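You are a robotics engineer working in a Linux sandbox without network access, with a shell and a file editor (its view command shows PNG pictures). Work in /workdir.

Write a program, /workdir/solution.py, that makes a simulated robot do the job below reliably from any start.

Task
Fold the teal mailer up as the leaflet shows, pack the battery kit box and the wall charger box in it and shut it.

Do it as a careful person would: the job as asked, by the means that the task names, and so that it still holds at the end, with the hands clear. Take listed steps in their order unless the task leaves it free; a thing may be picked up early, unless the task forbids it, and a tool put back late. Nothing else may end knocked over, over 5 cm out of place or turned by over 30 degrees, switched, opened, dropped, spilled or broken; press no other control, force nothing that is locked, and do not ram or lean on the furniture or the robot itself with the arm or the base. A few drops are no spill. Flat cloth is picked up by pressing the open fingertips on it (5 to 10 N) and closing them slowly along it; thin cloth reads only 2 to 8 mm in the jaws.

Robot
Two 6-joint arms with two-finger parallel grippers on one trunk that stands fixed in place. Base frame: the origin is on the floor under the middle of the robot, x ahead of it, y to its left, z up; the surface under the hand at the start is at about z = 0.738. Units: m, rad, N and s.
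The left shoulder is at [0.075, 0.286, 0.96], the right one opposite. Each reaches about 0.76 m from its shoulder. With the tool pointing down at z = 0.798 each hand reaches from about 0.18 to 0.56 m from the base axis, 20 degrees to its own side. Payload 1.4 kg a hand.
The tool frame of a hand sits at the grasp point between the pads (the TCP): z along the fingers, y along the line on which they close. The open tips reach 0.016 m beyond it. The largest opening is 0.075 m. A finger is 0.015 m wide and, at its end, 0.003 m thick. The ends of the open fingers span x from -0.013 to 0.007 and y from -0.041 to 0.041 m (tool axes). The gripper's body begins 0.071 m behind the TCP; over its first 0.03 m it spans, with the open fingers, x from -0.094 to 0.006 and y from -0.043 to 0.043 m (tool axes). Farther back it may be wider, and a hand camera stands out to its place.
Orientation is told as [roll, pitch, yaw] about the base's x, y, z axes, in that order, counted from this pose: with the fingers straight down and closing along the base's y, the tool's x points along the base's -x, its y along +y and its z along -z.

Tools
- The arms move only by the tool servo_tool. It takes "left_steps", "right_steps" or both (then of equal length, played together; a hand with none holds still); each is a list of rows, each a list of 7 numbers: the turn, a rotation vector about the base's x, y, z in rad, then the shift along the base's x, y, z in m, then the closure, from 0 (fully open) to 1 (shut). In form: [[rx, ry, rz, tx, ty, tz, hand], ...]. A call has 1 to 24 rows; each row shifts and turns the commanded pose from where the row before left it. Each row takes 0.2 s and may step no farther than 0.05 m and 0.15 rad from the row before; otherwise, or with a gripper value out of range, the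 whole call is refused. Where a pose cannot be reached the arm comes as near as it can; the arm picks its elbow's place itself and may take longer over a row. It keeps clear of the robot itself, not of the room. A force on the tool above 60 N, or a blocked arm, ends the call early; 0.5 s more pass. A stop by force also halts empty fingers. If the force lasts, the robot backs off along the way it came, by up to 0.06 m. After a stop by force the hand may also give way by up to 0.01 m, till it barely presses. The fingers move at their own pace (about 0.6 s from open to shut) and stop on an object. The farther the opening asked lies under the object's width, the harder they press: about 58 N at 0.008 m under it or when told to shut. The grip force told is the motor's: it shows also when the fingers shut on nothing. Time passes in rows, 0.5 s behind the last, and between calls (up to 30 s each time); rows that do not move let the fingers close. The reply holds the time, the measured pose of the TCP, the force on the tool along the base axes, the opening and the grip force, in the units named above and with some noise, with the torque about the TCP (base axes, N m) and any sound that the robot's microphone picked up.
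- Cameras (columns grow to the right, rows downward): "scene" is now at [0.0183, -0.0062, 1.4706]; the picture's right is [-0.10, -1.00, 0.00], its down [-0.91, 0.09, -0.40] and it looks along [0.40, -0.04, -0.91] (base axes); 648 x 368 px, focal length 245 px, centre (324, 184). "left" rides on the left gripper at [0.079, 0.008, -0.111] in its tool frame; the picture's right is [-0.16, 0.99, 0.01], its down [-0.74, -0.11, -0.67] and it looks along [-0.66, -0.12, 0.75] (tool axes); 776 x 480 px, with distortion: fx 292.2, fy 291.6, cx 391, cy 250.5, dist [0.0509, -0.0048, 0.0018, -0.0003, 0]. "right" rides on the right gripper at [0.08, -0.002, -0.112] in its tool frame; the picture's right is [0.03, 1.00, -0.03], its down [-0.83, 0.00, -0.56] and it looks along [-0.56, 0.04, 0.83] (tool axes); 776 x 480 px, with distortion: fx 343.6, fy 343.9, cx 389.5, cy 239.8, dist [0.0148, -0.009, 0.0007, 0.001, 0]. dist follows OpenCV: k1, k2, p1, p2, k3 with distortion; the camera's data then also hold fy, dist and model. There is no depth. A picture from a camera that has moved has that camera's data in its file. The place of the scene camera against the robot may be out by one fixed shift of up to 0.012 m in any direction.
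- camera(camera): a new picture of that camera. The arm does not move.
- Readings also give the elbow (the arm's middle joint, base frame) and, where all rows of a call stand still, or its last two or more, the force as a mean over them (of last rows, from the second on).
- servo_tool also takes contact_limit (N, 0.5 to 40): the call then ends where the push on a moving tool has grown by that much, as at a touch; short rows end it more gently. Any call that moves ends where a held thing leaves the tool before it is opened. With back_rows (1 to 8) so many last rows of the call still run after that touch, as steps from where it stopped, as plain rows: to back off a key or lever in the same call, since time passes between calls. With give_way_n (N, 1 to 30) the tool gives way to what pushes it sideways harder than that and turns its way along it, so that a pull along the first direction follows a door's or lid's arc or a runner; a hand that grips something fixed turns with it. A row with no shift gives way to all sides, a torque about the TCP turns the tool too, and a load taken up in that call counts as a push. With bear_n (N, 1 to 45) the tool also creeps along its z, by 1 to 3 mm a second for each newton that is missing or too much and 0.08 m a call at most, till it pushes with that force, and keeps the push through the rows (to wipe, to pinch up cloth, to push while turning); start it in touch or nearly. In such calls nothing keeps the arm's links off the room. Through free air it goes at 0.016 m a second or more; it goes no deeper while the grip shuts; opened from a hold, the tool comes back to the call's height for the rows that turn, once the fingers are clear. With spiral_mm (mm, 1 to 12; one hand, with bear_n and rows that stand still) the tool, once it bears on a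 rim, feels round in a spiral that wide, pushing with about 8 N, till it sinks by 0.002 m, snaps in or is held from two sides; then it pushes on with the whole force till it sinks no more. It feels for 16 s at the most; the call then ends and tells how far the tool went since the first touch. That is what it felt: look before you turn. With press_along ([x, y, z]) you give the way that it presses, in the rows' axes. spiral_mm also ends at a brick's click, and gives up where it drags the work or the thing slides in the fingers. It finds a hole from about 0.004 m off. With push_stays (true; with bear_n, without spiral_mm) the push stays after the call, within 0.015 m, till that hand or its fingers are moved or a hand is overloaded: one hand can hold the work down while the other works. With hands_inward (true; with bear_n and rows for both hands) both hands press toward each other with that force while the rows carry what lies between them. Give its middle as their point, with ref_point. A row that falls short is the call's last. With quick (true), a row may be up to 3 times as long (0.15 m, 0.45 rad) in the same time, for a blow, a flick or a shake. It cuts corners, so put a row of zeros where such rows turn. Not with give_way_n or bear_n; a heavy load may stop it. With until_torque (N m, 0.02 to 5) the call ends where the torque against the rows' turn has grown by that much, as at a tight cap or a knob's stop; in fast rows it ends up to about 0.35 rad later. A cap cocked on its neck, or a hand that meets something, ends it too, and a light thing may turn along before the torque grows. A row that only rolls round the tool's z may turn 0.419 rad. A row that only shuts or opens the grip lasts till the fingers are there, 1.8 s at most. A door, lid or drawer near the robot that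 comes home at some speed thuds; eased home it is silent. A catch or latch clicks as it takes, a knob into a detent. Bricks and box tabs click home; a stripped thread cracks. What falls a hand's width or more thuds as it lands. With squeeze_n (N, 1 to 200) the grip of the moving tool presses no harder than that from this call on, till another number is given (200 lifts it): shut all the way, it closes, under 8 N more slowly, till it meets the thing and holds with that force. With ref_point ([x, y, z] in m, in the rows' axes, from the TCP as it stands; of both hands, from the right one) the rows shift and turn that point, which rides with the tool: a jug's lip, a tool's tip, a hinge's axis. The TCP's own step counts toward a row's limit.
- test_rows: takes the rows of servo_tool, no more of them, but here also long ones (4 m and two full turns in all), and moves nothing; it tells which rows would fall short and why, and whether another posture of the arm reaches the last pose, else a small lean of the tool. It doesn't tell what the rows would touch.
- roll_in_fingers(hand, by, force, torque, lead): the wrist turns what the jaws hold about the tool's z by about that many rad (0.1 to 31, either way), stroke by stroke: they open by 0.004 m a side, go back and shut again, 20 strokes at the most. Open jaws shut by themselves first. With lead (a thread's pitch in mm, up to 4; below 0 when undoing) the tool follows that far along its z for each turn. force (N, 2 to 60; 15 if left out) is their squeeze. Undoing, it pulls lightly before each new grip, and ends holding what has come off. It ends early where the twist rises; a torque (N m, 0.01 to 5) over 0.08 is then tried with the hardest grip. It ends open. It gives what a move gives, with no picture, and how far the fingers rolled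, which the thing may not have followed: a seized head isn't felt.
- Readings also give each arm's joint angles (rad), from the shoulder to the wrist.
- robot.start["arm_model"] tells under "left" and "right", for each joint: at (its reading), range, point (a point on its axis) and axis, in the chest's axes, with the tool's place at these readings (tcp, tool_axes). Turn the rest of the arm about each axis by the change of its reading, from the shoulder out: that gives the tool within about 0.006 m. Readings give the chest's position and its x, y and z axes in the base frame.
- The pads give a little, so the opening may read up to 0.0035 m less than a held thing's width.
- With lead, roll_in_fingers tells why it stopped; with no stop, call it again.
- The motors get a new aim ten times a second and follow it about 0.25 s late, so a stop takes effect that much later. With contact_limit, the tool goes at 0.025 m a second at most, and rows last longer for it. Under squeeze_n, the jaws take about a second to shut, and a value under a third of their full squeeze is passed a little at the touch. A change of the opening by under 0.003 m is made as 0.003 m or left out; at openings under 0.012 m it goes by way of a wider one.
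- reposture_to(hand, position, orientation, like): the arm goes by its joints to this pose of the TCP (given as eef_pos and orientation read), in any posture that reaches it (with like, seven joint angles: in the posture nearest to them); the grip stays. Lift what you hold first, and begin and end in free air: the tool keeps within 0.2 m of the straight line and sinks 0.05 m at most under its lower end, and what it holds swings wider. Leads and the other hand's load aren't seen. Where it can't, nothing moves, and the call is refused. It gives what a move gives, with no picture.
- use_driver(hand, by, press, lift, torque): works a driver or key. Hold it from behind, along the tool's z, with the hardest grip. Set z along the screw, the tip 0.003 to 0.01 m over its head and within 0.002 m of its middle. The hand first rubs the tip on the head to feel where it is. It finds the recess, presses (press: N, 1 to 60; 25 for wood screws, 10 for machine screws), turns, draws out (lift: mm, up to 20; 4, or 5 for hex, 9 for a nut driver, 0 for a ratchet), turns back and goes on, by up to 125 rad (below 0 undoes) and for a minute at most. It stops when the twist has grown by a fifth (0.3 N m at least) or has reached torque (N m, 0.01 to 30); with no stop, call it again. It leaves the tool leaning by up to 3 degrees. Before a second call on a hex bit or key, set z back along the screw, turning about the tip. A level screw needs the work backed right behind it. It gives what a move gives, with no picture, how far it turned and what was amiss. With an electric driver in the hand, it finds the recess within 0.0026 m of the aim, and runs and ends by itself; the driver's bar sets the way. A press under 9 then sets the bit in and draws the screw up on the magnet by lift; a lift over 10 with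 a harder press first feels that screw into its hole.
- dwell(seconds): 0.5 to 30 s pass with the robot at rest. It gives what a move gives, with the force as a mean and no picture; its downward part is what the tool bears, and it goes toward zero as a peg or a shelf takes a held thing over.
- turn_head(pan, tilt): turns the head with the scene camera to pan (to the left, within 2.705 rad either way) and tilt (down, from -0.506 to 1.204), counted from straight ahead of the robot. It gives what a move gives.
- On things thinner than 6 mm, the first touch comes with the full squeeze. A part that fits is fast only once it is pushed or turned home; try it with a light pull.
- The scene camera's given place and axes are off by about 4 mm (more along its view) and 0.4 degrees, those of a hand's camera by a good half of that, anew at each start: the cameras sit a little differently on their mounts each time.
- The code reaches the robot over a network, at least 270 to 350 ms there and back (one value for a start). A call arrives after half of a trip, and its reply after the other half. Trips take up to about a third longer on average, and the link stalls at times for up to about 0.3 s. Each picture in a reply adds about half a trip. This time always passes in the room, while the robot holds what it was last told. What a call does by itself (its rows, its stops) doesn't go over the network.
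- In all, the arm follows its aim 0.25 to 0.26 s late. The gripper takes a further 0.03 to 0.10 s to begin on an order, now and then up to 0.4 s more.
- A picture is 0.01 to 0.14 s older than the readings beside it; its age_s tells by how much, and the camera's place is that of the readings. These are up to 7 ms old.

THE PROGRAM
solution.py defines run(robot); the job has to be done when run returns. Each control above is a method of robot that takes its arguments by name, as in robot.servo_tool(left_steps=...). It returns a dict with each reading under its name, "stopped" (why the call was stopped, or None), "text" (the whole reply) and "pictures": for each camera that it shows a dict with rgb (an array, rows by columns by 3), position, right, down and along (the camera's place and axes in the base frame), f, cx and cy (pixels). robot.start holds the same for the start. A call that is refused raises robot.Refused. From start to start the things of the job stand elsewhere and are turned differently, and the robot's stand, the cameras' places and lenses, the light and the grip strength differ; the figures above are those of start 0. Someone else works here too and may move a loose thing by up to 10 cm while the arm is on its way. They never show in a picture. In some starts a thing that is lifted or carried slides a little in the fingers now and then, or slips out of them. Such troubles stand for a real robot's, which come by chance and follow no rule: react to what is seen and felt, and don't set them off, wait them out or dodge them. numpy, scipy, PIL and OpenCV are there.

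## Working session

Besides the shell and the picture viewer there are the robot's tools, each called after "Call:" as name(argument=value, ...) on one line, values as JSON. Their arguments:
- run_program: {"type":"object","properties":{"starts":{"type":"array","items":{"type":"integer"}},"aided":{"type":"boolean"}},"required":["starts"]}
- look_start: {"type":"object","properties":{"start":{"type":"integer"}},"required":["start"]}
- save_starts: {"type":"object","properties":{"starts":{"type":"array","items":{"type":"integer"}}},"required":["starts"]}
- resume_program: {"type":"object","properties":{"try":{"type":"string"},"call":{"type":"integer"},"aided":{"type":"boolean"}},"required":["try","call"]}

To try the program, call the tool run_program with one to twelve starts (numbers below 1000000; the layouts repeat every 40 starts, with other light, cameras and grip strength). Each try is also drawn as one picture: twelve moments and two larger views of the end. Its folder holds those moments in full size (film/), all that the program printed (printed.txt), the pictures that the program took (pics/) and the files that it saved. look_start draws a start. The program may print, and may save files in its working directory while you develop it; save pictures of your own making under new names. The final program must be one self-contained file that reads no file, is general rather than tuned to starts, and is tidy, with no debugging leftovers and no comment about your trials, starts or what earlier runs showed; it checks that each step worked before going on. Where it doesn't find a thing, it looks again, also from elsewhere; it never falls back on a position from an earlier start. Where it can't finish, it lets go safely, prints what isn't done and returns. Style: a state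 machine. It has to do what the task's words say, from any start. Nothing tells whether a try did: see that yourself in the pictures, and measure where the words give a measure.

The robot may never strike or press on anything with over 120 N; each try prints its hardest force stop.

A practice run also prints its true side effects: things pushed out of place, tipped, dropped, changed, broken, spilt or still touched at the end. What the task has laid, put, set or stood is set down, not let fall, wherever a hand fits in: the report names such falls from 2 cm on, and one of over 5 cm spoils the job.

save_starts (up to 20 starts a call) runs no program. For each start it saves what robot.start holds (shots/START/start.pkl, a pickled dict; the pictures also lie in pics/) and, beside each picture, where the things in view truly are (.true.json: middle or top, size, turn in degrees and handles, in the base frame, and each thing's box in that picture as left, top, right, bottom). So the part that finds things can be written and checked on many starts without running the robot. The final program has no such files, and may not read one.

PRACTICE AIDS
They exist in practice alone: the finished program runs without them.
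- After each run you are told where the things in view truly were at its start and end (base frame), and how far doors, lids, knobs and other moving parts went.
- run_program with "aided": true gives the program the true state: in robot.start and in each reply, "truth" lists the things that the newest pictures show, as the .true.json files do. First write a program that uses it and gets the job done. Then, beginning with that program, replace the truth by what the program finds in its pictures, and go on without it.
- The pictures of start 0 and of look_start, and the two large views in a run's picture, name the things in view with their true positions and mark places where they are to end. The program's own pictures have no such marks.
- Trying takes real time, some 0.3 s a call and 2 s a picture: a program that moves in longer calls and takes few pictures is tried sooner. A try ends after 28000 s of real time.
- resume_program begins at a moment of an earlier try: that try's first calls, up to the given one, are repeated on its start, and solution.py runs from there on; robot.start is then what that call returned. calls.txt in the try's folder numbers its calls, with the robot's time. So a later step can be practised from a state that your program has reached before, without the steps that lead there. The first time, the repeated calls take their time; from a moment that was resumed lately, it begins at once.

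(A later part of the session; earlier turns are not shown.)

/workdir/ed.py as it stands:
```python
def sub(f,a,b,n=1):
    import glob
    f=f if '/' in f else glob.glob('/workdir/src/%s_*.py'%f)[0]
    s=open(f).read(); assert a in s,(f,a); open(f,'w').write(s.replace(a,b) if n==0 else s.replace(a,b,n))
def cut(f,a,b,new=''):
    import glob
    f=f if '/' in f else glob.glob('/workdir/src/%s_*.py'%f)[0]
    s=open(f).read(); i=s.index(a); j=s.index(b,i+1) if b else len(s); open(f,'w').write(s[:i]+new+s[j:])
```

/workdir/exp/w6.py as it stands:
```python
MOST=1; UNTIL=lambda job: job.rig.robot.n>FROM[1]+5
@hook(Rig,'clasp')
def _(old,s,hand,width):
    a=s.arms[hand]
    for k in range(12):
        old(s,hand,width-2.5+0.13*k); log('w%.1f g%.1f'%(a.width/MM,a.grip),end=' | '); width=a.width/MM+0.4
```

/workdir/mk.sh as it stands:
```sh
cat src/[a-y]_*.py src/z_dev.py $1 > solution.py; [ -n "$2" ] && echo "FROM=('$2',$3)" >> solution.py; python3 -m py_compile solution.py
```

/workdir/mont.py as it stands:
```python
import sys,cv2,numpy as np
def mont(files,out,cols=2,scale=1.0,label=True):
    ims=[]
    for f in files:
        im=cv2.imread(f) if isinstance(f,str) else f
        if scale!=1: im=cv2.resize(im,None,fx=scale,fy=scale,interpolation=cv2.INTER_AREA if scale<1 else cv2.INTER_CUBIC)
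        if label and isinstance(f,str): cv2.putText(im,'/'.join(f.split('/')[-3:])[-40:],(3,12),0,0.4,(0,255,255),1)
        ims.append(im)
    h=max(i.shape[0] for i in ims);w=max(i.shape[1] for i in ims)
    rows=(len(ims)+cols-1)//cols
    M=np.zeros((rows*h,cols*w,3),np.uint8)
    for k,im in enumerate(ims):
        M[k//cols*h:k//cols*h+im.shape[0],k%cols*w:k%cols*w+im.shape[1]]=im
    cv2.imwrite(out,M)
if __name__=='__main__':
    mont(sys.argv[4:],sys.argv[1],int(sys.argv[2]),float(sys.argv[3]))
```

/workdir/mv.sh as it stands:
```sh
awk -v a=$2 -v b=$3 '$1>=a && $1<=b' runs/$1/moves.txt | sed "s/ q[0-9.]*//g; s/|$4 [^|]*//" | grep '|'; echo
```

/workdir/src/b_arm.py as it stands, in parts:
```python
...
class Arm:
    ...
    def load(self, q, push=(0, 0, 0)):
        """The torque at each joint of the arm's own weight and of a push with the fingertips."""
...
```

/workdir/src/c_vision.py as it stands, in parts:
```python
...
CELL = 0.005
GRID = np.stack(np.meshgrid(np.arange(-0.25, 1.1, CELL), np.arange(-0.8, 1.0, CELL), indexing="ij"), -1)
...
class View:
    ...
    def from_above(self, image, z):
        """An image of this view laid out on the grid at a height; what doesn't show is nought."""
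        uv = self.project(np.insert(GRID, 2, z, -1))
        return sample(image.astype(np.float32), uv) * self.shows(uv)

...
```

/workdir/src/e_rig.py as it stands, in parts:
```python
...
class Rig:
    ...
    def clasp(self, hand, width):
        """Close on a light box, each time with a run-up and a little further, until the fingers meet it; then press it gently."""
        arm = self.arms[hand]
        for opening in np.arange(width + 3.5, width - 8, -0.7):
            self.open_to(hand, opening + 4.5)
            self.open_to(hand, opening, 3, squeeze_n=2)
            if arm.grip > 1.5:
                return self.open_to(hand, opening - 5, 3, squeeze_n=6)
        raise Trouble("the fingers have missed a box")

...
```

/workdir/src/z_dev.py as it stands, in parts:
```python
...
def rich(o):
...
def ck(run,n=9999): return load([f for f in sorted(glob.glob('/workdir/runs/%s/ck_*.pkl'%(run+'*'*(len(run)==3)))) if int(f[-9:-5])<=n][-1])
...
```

```bash
cd /workdir && cat runs/191*/log.txt | cut -c1-330 | head; cat src/f_vtable.py src/i_room.py; grep -n "def flatten" -A32 src/m_job.py; grep -n "^def drag" -A50 src/h_folds.py
```

```text
resumed /workdir/runs/186_start141/ck_0481_.pkl
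w47.8 g4.9 | w47.6 g5.6 | w46.7 g6.6 | w46.7 g5.3 | w46.9 g4.1 | w46.7 g5.4 | w46.8 g5.0 | w46.8 g5.1 | w45.4 g5.0 | w45.4 g5.7 |    [548] heard: crack
w44.8 g5.3 | w44.8 g6.5 | END clear 570 real 135 cpu 5


# ---------------------------------------------------------------- the table

def on_grid(points):
    return (np.asarray(points)[..., :2] - GRID[0, 0])[..., ::-1] / CELL


def distance_to(mask):
    """For each cell of the grid, how far outside the mask it lies in m; below nought inside."""
    outside, inside = (cv2.distanceTransform(part.astype(np.uint8), cv2.DIST_L2, 5) for part in (~mask, mask))
    return np.clip(outside - inside, -200, 200) * CELL


def hull(corners):
    mask = np.zeros(GRID.shape[:2], np.uint8)
    return cv2.fillConvexPoly(mask, cv2.convexHull(np.round(on_grid(corners)).astype(np.int32)), 1) > 0


class Table:
    """What the head's camera shows round the flat blank, as distances: to the table's rim, the leaflet, other things."""

    def __init__(self, view, mailer, cartons):
        self.margin = 0.012
        self.snags = {flat: Counter() for flat in (True, False)}
        self.z = z = mailer.place[2, 3] - HALF_CARD
        shades = np.log(cv2.GaussianBlur(view.image, (0, 0), 0.6) + 15)
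        slope = np.hypot(cv2.Sobel(shades, -1, 1, 0), cv2.Sobel(shades, -1, 0, 1)).max(2) / 8
        smooth = distance_to(view.from_above(cv2.medianBlur(slope, 3) < 0.02, z) > 0.5) < -0.007
        light, teal = view.from_above(view.light, z), view.from_above(view.teal, z)
        warmth = view.from_above(shades[..., 0] - shades[..., 2], z)
        blank = distance_to(np.any([hull(apply(mailer.frames[name], PANELS[name].corners)) for name in NAMES], 0))
        known = np.min([blank] + [distance_to(hull(view.on_level(view.project(carton.points(FLANKS)), z))) - 0.01
                                  for carton in cartons], 0)
        beside = smooth & (blank > 0) & (blank < 0.07)
        labels = cv2.connectedComponents((smooth & (known > 0)).astype(np.uint8))[1]
        patches = [labels == k for k in np.unique(labels[(distance_to(labels == 0) > 0.018) & (GRID[..., 0] > 0.19)])]
        patches = [patch for patch in patches if patch.sum() > 100 and np.median(light[patch]) > 0.8 * np.median(light[beside])
                   and abs(np.median(warmth[patch]) - np.median(warmth[beside])) < 0.15]
        own = np.vstack([GRID[patch] for patch in patches if (patch & beside).any()]
                        + [thing.place[:2, 3] for thing in (mailer, *cartons)])
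        tops = [hull(cv2.boxPoints(cv2.minAreaRect(own.astype(np.float32))))] + [hull(GRID[patch]) for patch in patches]
        self.rim = -distance_to(np.maximum.accumulate(distance_to(distance_to(np.any(tops, 0)) < 0.035) < -0.02, 0))
        bare = distance_to(np.any(patches + [known < 0.012], 0))
        things = distance_to(distance_to((bare > 0.015) & (self.rim > 0)) < -0.013) - 0.013
        pictured = distance_to((teal > 0.2) & (blank > 0.02) & (blank < 0.25) & (self.rim > 0.3)) < -0.012
        board = (bare > 0.017) & (distance_to(pictured) < 0.13)
        self.leaflet = distance_to(hull(GRID[board]) if board.any() else board)
        self.things = distance_to((things < 0) & (self.leaflet > 0.02))
        self.plain = np.min([distance_to(bare > 0.012), self.rim, self.leaflet], 0)

    def gaps(self, points, tall=0.02):
        """How far points lie from the low things and from the leaflet, which leans back."""
        height = points[..., 2] - self.z
        low = sample(self.things, on_grid(points))
        leaflet = sample(self.leaflet, on_grid(points[..., :2] - 0.35 * height[..., None] * unit(points[..., :2])))
        return np.minimum(*(np.where(height < top, aside, np.maximum(aside, height - top))
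                            for aside, top in ((low, tall), (leaflet, 0.28))))

    def gap(self, balls, tall=0.02):
        return (self.gaps(balls[None], tall)[0] - balls[:, 3]).min()


# ---------------------------------------------------------------- where things should lie

WORK_PLACE = np.array([0.425, 0.07, 0.0])
FLAT_PLACE = np.array([0.402, 0.11, 4 * DEG])
WORK_LEEWAY = np.array([0.012, 0.07, 5 * DEG])


def laid_out(points, spots):
    """The points, given in a thing's own frame, for each of its spots (x, y, heading)."""
    x, y, heading = np.asarray(spots).T[..., None]
    u, v, z = np.asarray(points).T
    return np.stack(np.broadcast_arrays(x + u * np.cos(heading) - v * np.sin(heading),
                                        y + u * np.sin(heading) + v * np.cos(heading), z), -1)


def spot_of(thing):
    return np.r_[thing.place[:2, 3], thing.heading]


def all_spots(xs, ys, headings):
    return np.stack(np.meshgrid(xs, ys, np.multiply(headings, DEG)), -1).reshape(-1, 3)


def outline_points(m):
    panel, point = (column[(EDGES[3] > 0) & EDGES[4]][::3] for column in EDGES[:2])
    return np.einsum("nij,nj->ni", m.stack[panel, :3, :3], point) + m.stack[panel, :3, 3]


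def awkwardness(m, table, spots):
    """How badly the mailer would lie at each spot for the next folds."""
    def lack(points, wanted):
        return np.maximum(wanted - table.gaps(laid_out(points, spots)).min(1), 0)

    cost = (((spots - (FLAT_PLACE if m.flat else WORK_PLACE)) / WORK_LEEWAY) ** 2).sum(1)
    if m.flat:
        # The front edge needs room for the hand and gives no hold where it is flush with the table's rim.
        # Nothing may swing up under the robot's deck.
        edge = laid_out([(-0.135, 0.05, 0), (-0.135, -0.05, 0)], spots)
        rim = sample(table.rim, on_grid(edge))
        room = np.minimum(edge[..., 0].max(1) - 0.212, np.maximum(rim - 0.032, np.minimum(-rim, -0.005)).min(1))
        room = np.minimum(room, laid_out(outline_points(Mailer(np.eye(4))), spots)[..., 0].min(1) - DECK[1, 0] - 0.008)
        cost = np.sqrt(cost) + (np.maximum(-room, 0) / 0.004) ** 2 + (np.maximum(np.abs(spots[:, 1]) - 0.22, 0) / 0.02) ** 2
    elif all(map(m.latched, HANDS)):
        # Either hand has to reach all of the inside.
        cost += (np.maximum(np.abs(spots[:, 1]) - 0.075, 0) / 0.012) ** 2
    else:
        beside = [(u, side * v, table.z + z) for side in (1, -1) for u in (-0.02, 0.05) for v, z in ((0.28, 0), (0.33, 0.005))]
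        cost += np.minimum(lack(beside, 0) / 0.005, 2) ** 2
    corners = laid_out([(u, v, 0) for u, v in ((-0.05, 0.1), (-0.05, -0.1), (0, 0.15), (0, -0.15))], spots)
    overhang = np.maximum(-sample(table.rim, on_grid(corners)).min(1), 0)
    across = laid_out([(0, v, 0) for v in np.arange(-0.25, 0.25, 0.01)], spots)
    uneven = sample(table.plain, on_grid(across)).min(1) < 0.005
    snags = sum(weight * np.exp(-(((spots - snag) / [0.025, 0.04, 0.15]) ** 2).sum(1)) for snag, weight in table.snags[m.flat].items())
    return cost + (lack(outline_points(m.at(0, 0, 0)), table.margin) / 0.004) ** 2 + (overhang / 0.005) ** 2 + uneven + snags


def best_spot(m, table):
    spots = all_spots(np.arange(0.305, 0.45, 0.01), np.arange(-0.2, 0.3, 0.015), range(-48, 49, 4))
    return spots[awkwardness(m, table, spots).argmin()]


def sliding_way(m, table, goal):
    """Poses of the mailer from here to the goal, drawn back towards the robot where it would meet something."""
    start, points = spot_of(m), outline_points(m.at(0, 0, 0))
    way = [m]
    for spot in np.linspace(start, goal, 3 + int(np.linalg.norm((goal - start) * [1, 1, 0.25]) / 0.05))[1:-1]:
        nearer = spot - np.outer(np.arange(0, 0.06, 0.005), EX)
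        room = np.minimum(table.gaps(laid_out(points, nearer)).min(1), table.margin)
        way.append(m.at(*nearer[(room + 0.2 * nearer[:, 0]).argmax()]))
    return way + [m.at(*goal)]


def working_zone(m, table, spot):
    """For each cell, how far it lies outside the room that the mailer and the hands will need."""
    way = sliding_way(m, table, spot)
    raised = way[-1].bent({wall: max(m.angles[wall], 42) for wall in ("front", "back")})
    way += sliding_way(raised, table, best_spot(raised, table))
    beside = [way[-1].point("base", x, side * y) for x, y in ((-170, 200), (-70, 390), (100, 390), (300, 260)) for side in (1, -1)]
    return distance_to(np.any([hull(beside)] + [hull(outline_points(now)) for now in way], 0)) - 0.01


def footprint(carton, margin=0.0):
    return [(x * carton.size[0], y * (carton.size[1] + 2 * margin), 0) for x in (-0.5, 0, 0.5) for y in (-0.5, 0, 0.5)]


def taken(mailer, cartons):
    """For each cell, how far it lies from the mailer and the boxes."""
    return distance_to(np.any([hull(apply(mailer.frames[name], PANELS[name].corners)) for name in NAMES]
                              + [hull(apply(carton.place, footprint(carton))) for carton in cartons], 0))


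def crowding(carton, spots, distance, margin=0.0):
    """How far a box at each spot would reach into what a map of distances stands for."""
    return np.maximum(-sample(distance, on_grid(laid_out(footprint(carton, margin), spots))).min(1), 0)


def stretch(hand, spots):
    """How far a box at each spot lies beyond where the hand grips it with ease."""
    x, y = (spots[:, :2] - SHOULDER[hand]).T
    return np.hypot(x, y) - 0.46 - 0.1 * np.cos(spots[:, 2] - np.arctan2(y, x)) ** 2


def parking_spots(carton, hand, table, zone, others):
    """Places for a box outside the working zone, the best first."""
    spots = all_spots(np.arange(0.22, 0.62, 0.02), SIDE[hand] * np.arange(-0.1, 0.7, 0.02), range(-90, 91, 30))
    x, y = (spots[:, :2] - SHOULDER[hand]).T
    room = np.minimum(table.plain - 0.003, others - 0.02)
    cost = (crowding(carton, spots, zone) / 0.01 + crowding(carton, spots, room, 0.015) / 0.002
            + np.maximum(stretch(hand, spots), 0) / 0.01 + np.abs(np.hypot(x, y) - 0.36) / 0.1
            + np.linalg.norm(spots[:, :2] - WORK_PLACE[:2], axis=1) / 0.15 + np.maximum(0.3 - spots[:, 0], 0) / 0.04)
    chosen = []
    for _ in range(25):
        chosen.append(spots[cost.argmin()])
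        cost[np.abs((spots - chosen[-1]) * [1, 1, 0.1]).max(1) < 0.045] = np.inf
    return [flat_pose(x, y, table.z, heading) for x, y, heading in chosen]


def far_side(carton, hand):
    """The one of a box's four sides that faces away from the arm, in its own axes."""
    return max((EX, -EX, EY, -EY), key=lambda side: (carton.place[:2, :3] @ side) @ unit(carton.place[:2, 3] - SHOULDER[hand])
               + 0.25 * abs(side[1]))


def nearer_spot(carton, hand, table, others):
    """A place that a box can be drawn to by its far side, and where it can be gripped."""
    moves = all_spots(np.arange(-0.2, 0.05, 0.01), np.arange(-0.2, 0.21, 0.01), range(-45, 46, 15))
    length, start, room = np.hypot(*moves.T[:2]), spot_of(carton), np.minimum(table.plain, others - 0.008)
    askew = 1 + dot(laid_out([far_side(carton, hand)], np.outer(start[2] + moves[:, 2] / 2, EZ))[:, 0, :2], unit(moves[:, :2]))
    cost = (np.maximum(stretch(hand, start + moves), 0) / 0.01 + length / 0.1 + np.abs(moves[:, 2]) * 0.3 / (length + 0.01)
            + sum(crowding(carton, start + u * moves, room) for u in (0.2, 0.4, 0.6, 0.8, 1)) / 0.008 + 10 * (length < 0.03)
            + (askew / 0.08) ** 2)
    x, y, heading = start + moves[cost.argmin()]
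    return flat_pose(x, y, table.z, heading)
312:    def flatten(self):
313-        """Tip the mailer back onto its base."""
314-        holder, = self.plan(*({hand: partial(hold_base, self.mailer)} for hand in HANDS))
315-        self.hold(holder)
316-        self.let_go(holder)
317-        self.observe(self.mailer.lying())
318-
319-    def slide_mailer(self, spot):
320-        m = self.mailer.lying()
321-        move = spot - spot_of(m)
322-        way = sliding_way(m, self.table, spot_of(m) + move / max(1, abs(move[2]) / (50 * DEG)))
323-        if m.angles["lid"] > 25 and self.filled:
324-            holds = [dict.fromkeys(HANDS, hold_rim)]
325-        elif any(map(m.latched, HANDS)):
326-            holds = [{hand: hold_wall} for hand in filter(m.latched, HANDS)]
327-        elif m.angles["front"] > 25:
328-            holds = [{hand: hold_front} for hand in HANDS]
329-        else:
330-            holds = [dict.fromkeys(HANDS, partial(hold_corner, diagonal)) for diagonal in (1, -1)]
331-        paths = self.begin(*({hand: partial(drag, hold, way) for hand, hold in choice.items()} for choice in holds))
332-        self.passed += way
333-        self.rig.move(parts(paths, 1, 2))
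334-        self.rig.settle([path.hand for path in paths], 0.002, 2)
335-        self.rig.move(parts(paths, 2, 4))
336-        self.rig.slide(parts(paths, 4, -4))
337-        self.rig.move(parts(paths, -4, None))
338-        self.observe(way[-1])
339-
340-    def reach_carton(self, hand, name, motion):
341-        """Bring the hand over a box and look at it from there; gives the path for where the box truly lies."""
342-        for _ in range(3):
343-            guess = self.things[name]
344-            path, = self.plan({hand: partial(motion, guess)}, tries=1)
125:def drag(hold, way, pick, hand):
126-    """Slide the mailer through a list of its poses."""
127-    *down, held = hold(way[0], pick, hand)
128-    held.force = np.multiply(held.force, not held.clasp)
129-    moves = [now.place @ inv(way[0].place) for now in way]
130-    spots = [apply(move, held.pose[:3, 3]) for move in moves]
131-    pulls = [held.force - 0.6 * held.force[2] * unit(b - a) for a, b in zip(spots, spots[1:])]
132-
133-    def moved(stop, move, **changes):
134-        return replace(stop, pose=move @ stop.pose, mailer=Mailer(move @ stop.mailer.place, stop.mailer.angles), pause=0, **changes)
135-
136-    return [*down, held, *(moved(held, move, force=pull) for move, pull in zip(moves[1:], pulls)),
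137-            *(moved(stop, moves[-1]) for stop in (held, *down[::-1]))]
138-
139-
140-def lift_edge(bend, panel, edge, hinge, heading, finger, resistance, hard, goal, pick, hand):
141-    """Press one pad against the edge of a lying panel and lift it by friction, so that its crease keeps an angle.
142-
143-    Only the very end of the pad gets hold, and only if it stands nearly upright and its lower corner leads."""
144-    m, tilt = bend(0), pick(11, 12)
145-    axle = m.point("base", *hinge, -1)
146-    span = m.point(panel, *edge, -1) - axle
147-    radius, out = np.linalg.norm(span), unit(span)
148-
149-    def stop(angle, inward=0.0, upward=0.0, opening=59.0, speed=0.05, **changes):
150-        ray, lift = (np.cos(a * DEG) * out + np.sin(a * DEG) * EZ for a in (angle, angle + 90))
151-        tips = tips_at(m, hand, axle + radius * ray + 0.1 * tilt * MM * EZ, heading, tilt, 5 * finger, 29.5 * finger)
152-        return Stop(tips, opening, upward * lift - inward * ray, bend(angle), (panel, "front", "base", "table"),
153-                    speed=speed, **changes)
154-
155-    down, rest = stop(0, opening=WIDE), kept(goal - 4)
156-    return [down.shifted(0.03 * EZ), down.shifted(0.01 * EZ, exact=True), down.shifted(0.001 * EZ), stop(0, 0, -2),
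157-            stop(0, hard, -3, pause=1), stop(0.2 / radius, hard, 1, speed=0.02),
158-            stop(0.7 / radius, hard, 0.6 * resistance, speed=0.03, then="check_hold"),
159-            *(stop(angle, hard, resistance) for angle in np.linspace(1.3 / radius, goal, 3)),
160-            stop((goal + rest) / 2, 0.4 * hard, 0.4 * resistance), stop(rest), stop(rest).shifted(0.012 * out),
161-            stop(rest).shifted(0.02 * out + 0.03 * EZ)]
162-
163-
164-def lift_ear(m, pick, hand):
165-    """Leave a front ear slightly bent, so that the pad gets a deeper hold at its root."""
166-    ear, x, side = hand + " front ear", pick(-94, 12), SIDE[hand]
167-    return lift_edge(lambda a: m.bent({ear: a}), ear, (x, side * 166.4), (x, side * 105), -14, 1, 1, 6, 55, pick, hand)
168-
169-
170-def lift_front(m, pick, hand):
171-    panel, x, y = (hand + " front ear", -132, 118) if m.angles[hand + " front ear"] > 6 else ("front", -135.5, pick(40, 45))
172-    return lift_edge(m.tipped, panel, (x, SIDE[hand] * y), (66.4, SIDE[hand] * y), pick(109, 7), -1, 2, 7, 35, pick, hand)
173-
174-
175-def raise_front(m, pick, hand):
```

```bash
cd /workdir && python3 - <<'E'
from ed import *
sub('e','np.arange(width + 3.5, width - 8, -0.7)','np.arange(width + 4.5, width - 7, -0.8)')
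sub('e','opening + 4.5)','opening + 4.8)')
E
sed -i 's/width-2.5+0.13\*k/width-1.5+0.13*k/; s/range(12)/range(10)/' exp/w6.py; sh mk.sh exp/w6.py 186_start141 481
```

```text
(no output)
```

Call:
resume_program(try="186_start141", call=481)

```text
start 141: the program ran to its end; ended at 1383 s after 129 calls; force stops 0; side effects: none; picture: runs/192_start141/film.png
truly, at the start (base frame, m): teal mailer middle [0.416, 0.169, 0.746], turned -80.0 degrees; battery kit box middle [0.618, -0.127, 0.754], turned -136.0 degrees; teal mailer inside top [0.42, 0.17, 0.747], turned -80.0 degrees; wall charger box middle [0.44, -0.171, 0.758], turned 89.0 degrees; teal mailer front wall middle [0.317, 0.151, 0.746], turned to 0.0 degrees (shut 90.0, open 0.0); teal mailer right front ear middle [0.342, 0.018, 0.746], turned to -0.0 degrees (shut 90.0, open 0.0); teal mailer left front ear middle [0.293, 0.284, 0.746], turned to -0.0 degrees (shut 90.0, open 0.0); teal mailer right outer wall middle [0.442, 0.029, 0.746], turned to 0.0 degrees (shut 90.0, open 0.0); teal mailer left outer wall middle [0.39, 0.31, 0.746], turned to 0.0 degrees (shut 90.0, open 0.0); teal mailer right wall top middle [0.449, -0.009, 0.746], turned to 0.0 degrees (shut 90.0, open 0.0); teal mailer back wall middle [0.515, 0.188, 0.746], turned to -0.0 degrees (shut 90.0, open 0.0); teal mailer left wall top middle [0.383, 0.347, 0.746], turned to 0.0 degrees (shut 90.0, open 0.0); teal mailer right inner wall middle [0.456, -0.045, 0.746], turned to 0.0 degrees (shut 90.0, open 0.0); teal mailer right back ear middle [0.539, 0.055, 0.746], turned to 0.0 degrees (shut 90.0, open 0.0); teal mailer left inner wall middle [0.376, 0.384, 0.746], turned to 0.0 degrees (shut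 90.0, open 0.0); lens ring middle [0.595, -0.409, 0.76], turned -79.0 degrees
truly, at the end (base frame, m): teal mailer middle [0.424, 0.077, 0.746], turned -87.0 degrees; battery kit box middle [0.373, -0.463, 0.754], turned 90.0 degrees; teal mailer inside top [0.428, 0.078, 0.747], turned -87.0 degrees; wall charger box middle [0.427, 0.113, 0.761], turned 3.0 degrees; teal mailer right wall top middle [0.431, -0.028, 0.815], turned to 93.6 degrees (shut 90.0, open 0.0); teal mailer lid middle [0.493, 0.081, 0.88], turned to 0.1 degrees (shut 90.0, open 0.0); teal mailer right lid wing middle [0.498, -0.041, 0.881], turned to 4.6 degrees (shut 90.0, open 0.0); teal mailer tuck flap middle [0.494, 0.082, 0.976], turned to -0.0 degrees (shut 90.0, open 0.0); teal mailer right front ear middle [0.394, -0.03, 0.78], turned to 89.6 degrees (shut 90.0, open 0.0); teal mailer right inner wall middle [0.43, -0.024, 0.781], turned to 85.8 degrees (shut 90.0, open 0.0); teal mailer right outer wall middle [0.431, -0.031, 0.781], turned to 89.6 degrees (shut 90.0, open 0.0); teal mailer front wall middle [0.357, 0.073, 0.78], turned to 89.1 degrees (shut 90.0, open 0.0); teal mailer right back ear middle [0.467, -0.025, 0.78], turned to 89.6 degrees (shut 90.0, open 0.0); teal mailer back wall middle [0.491, 0.081, 0.781], turned to 89.1 degrees (shut 90.0, open 0.0); teal mailer left wall top middle [0.418, 0.182, 0.815], turned to 94.0 degrees (shut 90.0, open 0.0); teal mailer left lid wing middle [0.485, 0.204, 0.881], turned to 1.3 degrees (shut 90.0, open 0.0)
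truly, parts that move: teal mailer front wall turns from 90 (shut) to 0 (open) degrees: 0 at the start, 0 to 89.1 on the way, 89.1 at the end; teal mailer right front ear turns from 90 (shut) to 0 (open) degrees: -0 at the start, -0 to 89.6 on the way, 89.6 at the end; teal mailer left front ear turns from 90 (shut) to 0 (open) degrees: -0 at the start, -0 to 89.6 on the way, 89.6 at the end; teal mailer right outer wall turns from 90 (shut) to 0 (open) degrees: 0 at the start, 0 to 89.6 on the way, 89.6 at the end; teal mailer left outer wall turns from 90 (shut) to 0 (open) degrees: 0 at the start, 0 to 89.6 on the way, 89.6 at the end; teal mailer right wall top turns from 90 (shut) to 0 (open) degrees: 0 at the start, 0 to 93.6 on the way, 93.6 at the end; teal mailer back wall turns from 90 (shut) to 0 (open) degrees: -0 at the start, -0 to 89.1 on the way, 89.1 at the end; teal mailer left wall top turns from 90 (shut) to 0 (open) degrees: 0 at the start, 0 to 94 on the way, 94 at the end
```

```bash
cd /workdir && cat runs/192*/log.txt | cut -c1-330 | head -5; sh mv.sh 186_start143 206 450 x | cut -c1-130 | awk 'NR%1==0' | head -60; cat lib.py | head -30; ls runs/186_start143/sight*
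```

```text
resumed /workdir/runs/186_start141/ck_0481_.pkl
w48.0 g6.5 | w48.0 g5.9 | w48.1 g5.6 | w48.2 g5.0 | w47.6 g6.9 | w47.5 g5.0 | w47.5 g5.1 | w47.0 g6.1 | w45.8 g5.2 | w45.7 g7.2 | END clear 610 real 174 cpu 5
211 |l 81,180,11 e-0.7,-0.6,-0.1 F-1,-0,0 p0,0,0 w0.0 |r -81,-182,11 e1.0,-0.6,-0.1 F0,0,1 p0,0,0 w0.0
212 |l 77,176,-1 e5.4,5.4,-0.2 F3,3,1 p0,0,-2 w0.0 |r -81,-184,-1 e-8.1,-13.4,0.1 F-3,-6,5 p0,0,-2 w0.0
214 |l 104,-24,-2 e-3.3,36.6,-1.0 F-3,9,1 p1,-1,-2 w0.0 |r 5,-425,1 e-28.0,-1.2,1.2 F-8,0,3 p1,-1,-2 w0.0
215 |l 115,-23,-2 e8.2,36.9,-0.6 F-3,10,1 p3,-2,-2 w0.0 |r 7,-431,1 e-26.0,-7.4,1.4 F-9,1,5 p3,-2,-2 w0.0
216 |l 115,-23,-2 e8.6,36.6,-0.7 F-5,13,1 p2,-4,-2 w0.0 |r 7,-432,1 e-25.8,-8.1,1.7 F-9,3,7 p4,-4,-2 w0.0
217 |l 116,-23,-2 e8.7,36.6,-0.6 F-3,14,1 p2,-5,-2 w0.0 |r 7,-434,1 e-25.8,-9.9,1.7 F-10,2,7 p6,-5,-2 w0.0
218 |l 114,-23,-1 e6.8,36.5,-0.5 F-3,14,2 p1,-7,-2 w0.0 |r 7,-435,1 e-25.8,-10.9,2.0 F-10,3,7 p7,-5,-2 w0.0
219 |l 115,-44,38 e0.6,4.8,-1.3 F0,0,-2 p0,0,0 w0.0 |r 27,-432,42 e2.0,3.7,2.6 F-0,1,-2 p0,0,0 w0.0
228 |l 80,181,10 e-2.1,0.3,-0.6 F0,-0,1 p0,0,0 w0.0 |r -82,-182,11 e0.0,-0.8,-0.2 F0,-0,2 p0,0,0 w0.0
230 |l 77,179,-2 e4.7,7.6,-0.6 F3,2,1 p0,0,-2 w0.0 |r -82,-183,-0 e-10.3,-11.6,0.5 F-3,-3,4 p0,0,-2 w0.0
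231 |l 74,168,-2 e8.0,36.4,-0.8 F-2,10,1 p1,-1,-2 w0.0 |r -68,-221,-1 e-27.5,3.5,0.2 F-7,1,4 p1,-1,-2 w0.0
232 |l 74,168,-2 e7.9,36.0,-0.6 F-3,11,1 p1,-2,-2 w0.0 |r -68,-225,-1 e-27.5,-1.3,0.4 F-9,2,4 p3,-2,-2 w0.0
233 |l 74,168,-2 e7.9,35.9,-0.5 F1,12,1 p1,-4,-2 w0.0 |r -68,-227,-1 e-27.4,-3.5,0.4 F-9,3,4 p4,-4,-2 w0.0
234 |l 73,168,-1 e7.5,35.8,-0.5 F-1,13,1 p1,-5,-2 w0.0 |r -69,-227,-0 e-27.7,-3.8,0.5 F-11,4,6 p5,-5,-2 w0.0
235 |l 73,168,-1 e7.4,36.0,-0.4 F-2,14,0 p1,-7,-2 w0.0 |r -69,-228,-0 e-27.9,-4.2,0.6 F-12,5,4 p7,-7,-2 w0.0
236 |l 78,146,38 e3.6,4.0,-1.0 F-0,0,-2 p0,0,0 w0.0 |r -49,-231,39 e0.7,4.6,0.3 F-1,1,-1 p0,0,0 w0.0
245 |l 80,180,10 e-2.1,-0.6,-0.7 F1,1,1 p0,0,0 w0.0 |r -83,-182,10 e-0.5,-0.7,-0.6 F1,-1,1 p0,0,0 w0.0
247 |l 78,178,-2 e5.6,7.2,-0.6 F3,0,1 p0,0,-2 w0.0 |r -84,-183,-1 e-11.8,-11.9,0.4 F-3,-4,5 p0,0,-2 w0.0
248 |l 70,168,-2 e5.2,36.6,-1.1 F-2,8,1 p1,-1,-2 w0.0 |r -68,-220,-1 e-27.7,4.2,0.4 F-8,1,5 p1,-1,-2 w0.0
249 |l 75,168,-1 e9.6,36.3,0.3 F-3,12,2 p2,-2,-2 w0.0 |r -68,-225,-1 e-27.4,-0.7,0.5 F-9,2,4 p3,-2,-2 w0.0
250 |l 75,168,-1 e9.8,36.1,0.3 F-3,12,2 p1,-4,-2 w0.0 |r -68,-228,-1 e-27.5,-3.9,0.3 F-11,4,4 p4,-4,-2 w0.0
251 |l 75,168,-1 e10.1,36.0,0.5 F-2,13,1 p1,-5,-2 w0.0 |r -68,-228,-1 e-27.4,-4.2,0.5 F-12,6,5 p5,-5,-2 w0.0
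252 |l 74,168,-1 e8.8,35.9,0.2 F-3,15,1 p1,-7,-2 w0.0 |r -69,-229,-0 e-28.0,-4.8,0.6 F-13,5,5 p7,-7,-2 w0.0
253 |l 77,147,39 e3.7,4.9,-0.2 F1,0,-2 p0,0,0 w0.0 |r -50,-232,39 e-0.3,3.5,0.4 F0,1,-2 p0,0,0 w0.0
262 |l 81,180,11 e-1.0,-0.7,-0.2 F-1,-1,1 p0,0,0 w0.0 |r -83,-182,11 e-0.5,-0.7,0.1 F0,-0,2 p0,0,0 w0.0
263 |l 77,177,-2 e4.5,5.9,-0.5 F4,2,1 p0,0,-2 w0.0 |r -84,-183,-1 e-11.8,-12.1,0.2 F-2,-4,6 p0,0,-2 w0.0
264 |l 67,168,-2 e4.0,36.6,-0.9 F-2,9,0 p1,-1,-2 w0.0 |r -69,-219,-1 e-28.1,5.8,0.3 F-7,2,6 p1,-1,-2 w0.0
265 |l 71,168,-1 e7.6,36.4,0.3 F-3,10,1 p2,-2,-2 w0.0 |r -68,-224,-1 e-27.6,0.7,0.2 F-7,2,5 p3,-2,-2 w0.0
266 |l 71,168,-1 e7.7,36.2,0.2 F-3,13,1 p2,-4,-2 w0.0 |r -69,-227,-0 e-27.7,-2.3,0.7 F-10,4,5 p4,-4,-2 w0.0
267 |l 71,168,-1 e8.0,36.2,0.4 F-2,14,1 p2,-5,-2 w0.0 |r -69,-227,-1 e-27.8,-2.7,0.4 F-11,6,4 p5,-5,-2 w0.0
268 |l 71,168,-1 e7.9,36.0,0.5 F-1,14,1 p1,-7,-2 w0.0 |r -69,-227,-0 e-27.9,-2.8,0.5 F-11,8,5 p7,-7,-2 w0.0
269 |l 73,148,38 e1.1,5.1,-1.2 F-1,1,-2 p0,0,0 w0.0 |r -50,-232,39 e-0.8,3.9,0.2 F0,0,-1 p0,0,0 w0.0
278 |l 80,181,11 e-1.8,-0.5,-0.2 F0,-1,1 p0,0,0 w0.0 |r -84,-183,10 e-2.1,-1.8,-1.2 F-0,-1,2 p0,0,0 w0.0
280 |l 76,177,-1 e4.2,5.5,-0.4 F3,0,1 p0,0,-2 w0.0 |r -83,-181,-0 e-10.5,-10.4,0.5 F-2,-3,4 p0,0,-2 w0.0
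281 |l 68,168,-2 e3.0,36.5,-1.1 F-2,9,2 p1,-1,-2 w0.0 |r -68,-221,-1 e-28.0,3.8,0.5 F-8,1,5 p1,-1,-2 w0.0
282 |l 72,168,-2 e7.1,36.2,-0.6 F-3,12,2 p2,-2,-2 w0.0 |r -68,-225,-1 e-27.6,-0.7,0.4 F-9,1,5 p3,-2,-2 w0.0
283 |l 73,168,-1 e7.9,36.0,-0.4 F-3,12,2 p2,-4,-2 w0.0 |r -68,-227,-0 e-27.6,-2.9,0.6 F-10,4,3 p4,-4,-2 w0.0
284 |l 73,168,-2 e8.0,36.0,-0.7 F-3,13,1 p2,-5,-2 w0.0 |r -69,-227,-1 e-27.8,-3.2,0.3 F-12,5,5 p5,-5,-2 w0.0
285 |l 73,168,-2 e8.1,36.0,-0.9 F-3,14,4 p1,-7,-2 w0.0 |r -69,-227,-0 e-28.0,-3.3,0.6 F-13,6,4 p7,-6,-2 w0.0
286 |l 75,147,38 e1.3,4.2,-1.0 F-0,-0,-2 p0,0,0 w0.0 |r -50,-232,39 e-0.3,3.8,0.1 F-0,0,-2 p0,0,0 w0.0
330 |l 105,74,-1 e-2.5,1.2,-3.2 F2,-1,30 p0,0,-28 w0.0
333 |l 105,74,-1 e-3.0,1.4,-3.5 F4,-1,30 p0,0,-28 w0.0 |r -108,-70,14 e-1.1,-2.1,0.6 F1,-1,2 p0,0,0 w75.0
337 |l 104,74,-2 e-3.6,1.5,-4.8 F5,-1,29 p-4,0,-28 w0.0 |r -109,-72,13 e-1.8,-4.7,-2.8 F-7,-0,-3 p7,-0,1 w59.6
339 |l 65,81,2 e-42.7,7.8,-0.7 F-1,-1,27 p0,0,-28 w0.0 |r -122,-68,67 e2.5,-0.6,1.0 F0,-0,-2 p0,0,0 w59.1
340 |l 108,70,36 e-0.2,-2.3,-1.2 F0,0,-1 p0,0,0 w0.0
349 |l -17,34,3 e-5.3,-1.1,-1.1 F-1,2,23 p0,0,-18 w0.0
352 |l -17,34,3 e-5.4,-1.1,-1.2 F0,-0,23 p0,0,-18 w0.0 |r -79,-140,11 e-2.6,-2.4,-0.9 F-1,-0,1 p0,0,0 w75.0
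356 |l -16,34,3 e-4.4,-1.0,-1.1 F-0,4,24 p0,-3,-18 w0.0 |r -79,-140,9 e-2.8,-3.7,-4.5 F0,-7,-2 p-0,6,-1 w59.1
357 |l -19,34,3 e-6.6,-0.7,-1.6 F0,1,24 p0,0,-18 w0.0 |r -75,-155,52 e0.8,-0.2,1.1 F0,0,-1 p0,0,0 w58.5
358 |l -10,31,39 e2.2,-3.4,-0.2 F-0,-0,-2 p0,0,0 w0.0
368 |l 81,181,10 e-1.2,-0.1,-1.1 F-0,-0,2 p0,0,0 w0.0 |r -85,-183,10 e-2.6,-2.1,-0.9 F1,-1,1 p0,0,0 w0.0
370 |l 78,177,-1 e5.6,6.4,0.1 F4,1,1 p0,0,-2 w0.0 |r -82,-182,-1 e-10.0,-10.6,0.3 F-2,-4,3 p0,0,-2 w0.0
371 |l 71,140,-2 e-11.8,5.7,-0.8 F-4,2,5 p1,-1,-2 w0.0 |r -73,-226,-1 e-47.4,-4.7,0.4 F-10,0,5 p1,-1,-2 w0.0
372 |l 83,137,-2 e0.2,3.5,-0.5 F-4,2,4 p3,-0,-2 w0.0 |r -73,-226,-0 e-47.5,-5.0,0.6 F-12,1,6 p3,-1,-2 w0.0
373 |l 85,138,-1 e2.6,3.5,-0.4 F-5,1,4 p4,0,-2 w0.0 |r -73,-226,-0 e-47.6,-5.7,0.9 F-13,2,6 p4,-2,-2 w0.0
374 |l 119,134,0 e36.5,-0.3,1.2 F-3,-0,1 p5,1,-2 w0.0 |r -73,-226,0 e-47.6,-5.8,1.1 F-15,1,6 p6,-2,-2 w0.0
375 |l 112,138,-0 e29.4,3.7,1.0 F-2,1,2 p3,2,-2 w0.0 |r -74,-227,0 e-47.7,-6.3,1.3 F-17,2,6 p7,-2,-2 w0.0
376 |l 93,145,38 e1.5,-0.4,-1.4 F0,-0,-2 p0,0,0 w0.0 |r -34,-229,43 e0.4,3.4,3.7 F-0,1,-2 p0,0,0 w0.0
385 |l 81,180,10 e-1.1,-0.6,-0.9 F-0,0,1 p0,0,0 w0.0 |r -84,-182,10 e-2.2,-1.1,-0.6 F1,0,1 p0,0,0 w0.0
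387 |l 78,178,-1 e5.9,7.5,0.0 F3,2,1 p0,0,-2 w0.0 |r -82,-181,-0 e-10.3,-10.3,0.6 F-3,-4,5 p0,0,-2 w0.0
import glob
for _f in sorted(glob.glob('/workdir/src/[a-z]_*.py')): exec(compile(open(_f).read(),_f,'exec'))
from mont import mont
import json
def pic_of(f):
    p=json.load(open(f.replace('.png','.json'))); p['rgb']=cv2.imread(f)[...,::-1].copy(); return p
import sys
class Fix:
    def __init__(s,v): s.v=list(v); s.values=[]
    def __call__(s,a,b): return s.v.pop(0)
runs/186_start143/sight_0165.pkl
runs/186_start143/sight_0171.pkl
runs/186_start143/sight_0241.pkl
runs/186_start143/sight_0258.pkl
runs/186_start143/sight_0274.pkl
runs/186_start143/sight_0291.pkl
runs/186_start143/sight_0381.pkl
runs/186_start143/sight_0398.pkl
runs/186_start143/sight_0432.pkl
runs/186_start143/sight_0459.pkl
runs/186_start143/sight_0468.pkl
runs/186_start143/sight_0477.pkl
runs/186_start143/sight_0486.pkl
runs/186_start143/sight_0495.pkl
runs/186_start143/sight_0504.pkl
```

```bash
cd /workdir && cat > tmp/v.py <<'E'
from lib import *
job=ck('186_start143',450); T=job.table; out=[]
print('margin',T.margin,{k:{tuple(np.round(a,3)):round(b,1) for a,b in v.items()} for k,v in T.snags.items()})
for n in (291,398,459):
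    s=rich(pickle.load(open('runs/186_start143/sight_%04d.pkl'%n,'rb'))); v=s['views'][-1]
    im=np.dstack([v.from_above(v.rgb[...,c].astype(np.float32),T.z) for c in (2,1,0)]).clip(0,255).astype(np.uint8)
    for M,c in ((T.rim,(255,0,0)),(T.leaflet,(0,0,255)),(T.things,(0,255,255)),(T.plain,(0,255,0))):
        cs=cv2.findContours((M<0).astype(np.uint8),cv2.RETR_LIST,cv2.CHAIN_APPROX_NONE)[0]
        if n==291: cv2.drawContours(im,cs,-1,c,1)
    x0,x1=[int((x-GRID[0,0,0])/CELL) for x in (0.15,0.85)]; y0,y1=[int((y-GRID[0,0,1])/CELL) for y in (-0.35,0.5)]
    out.append(cv2.resize(im[x0:x1,y0:y1][::-1,::-1],(640,527)))
out.append(cv2.resize(s['views'][1].rgb[...,::-1],(640,527)))
cv2.imwrite('tmp/v.png',np.vstack([np.hstack(out[:2]),np.hstack(out[2:])]))
E
python3 - < tmp/v.py
```

```text
margin 0.012 {True: {(np.float64(0.385), np.float64(0.175), np.float64(-0.349)): np.float64(16.0), (np.float64(0.385), np.float64(0.1), np.float64(0.209)): np.float64(0.0), (np.float64(0.385), np.float64(0.115), np.float64(0.209)): np.float64(0.0)}, False: {}}
```

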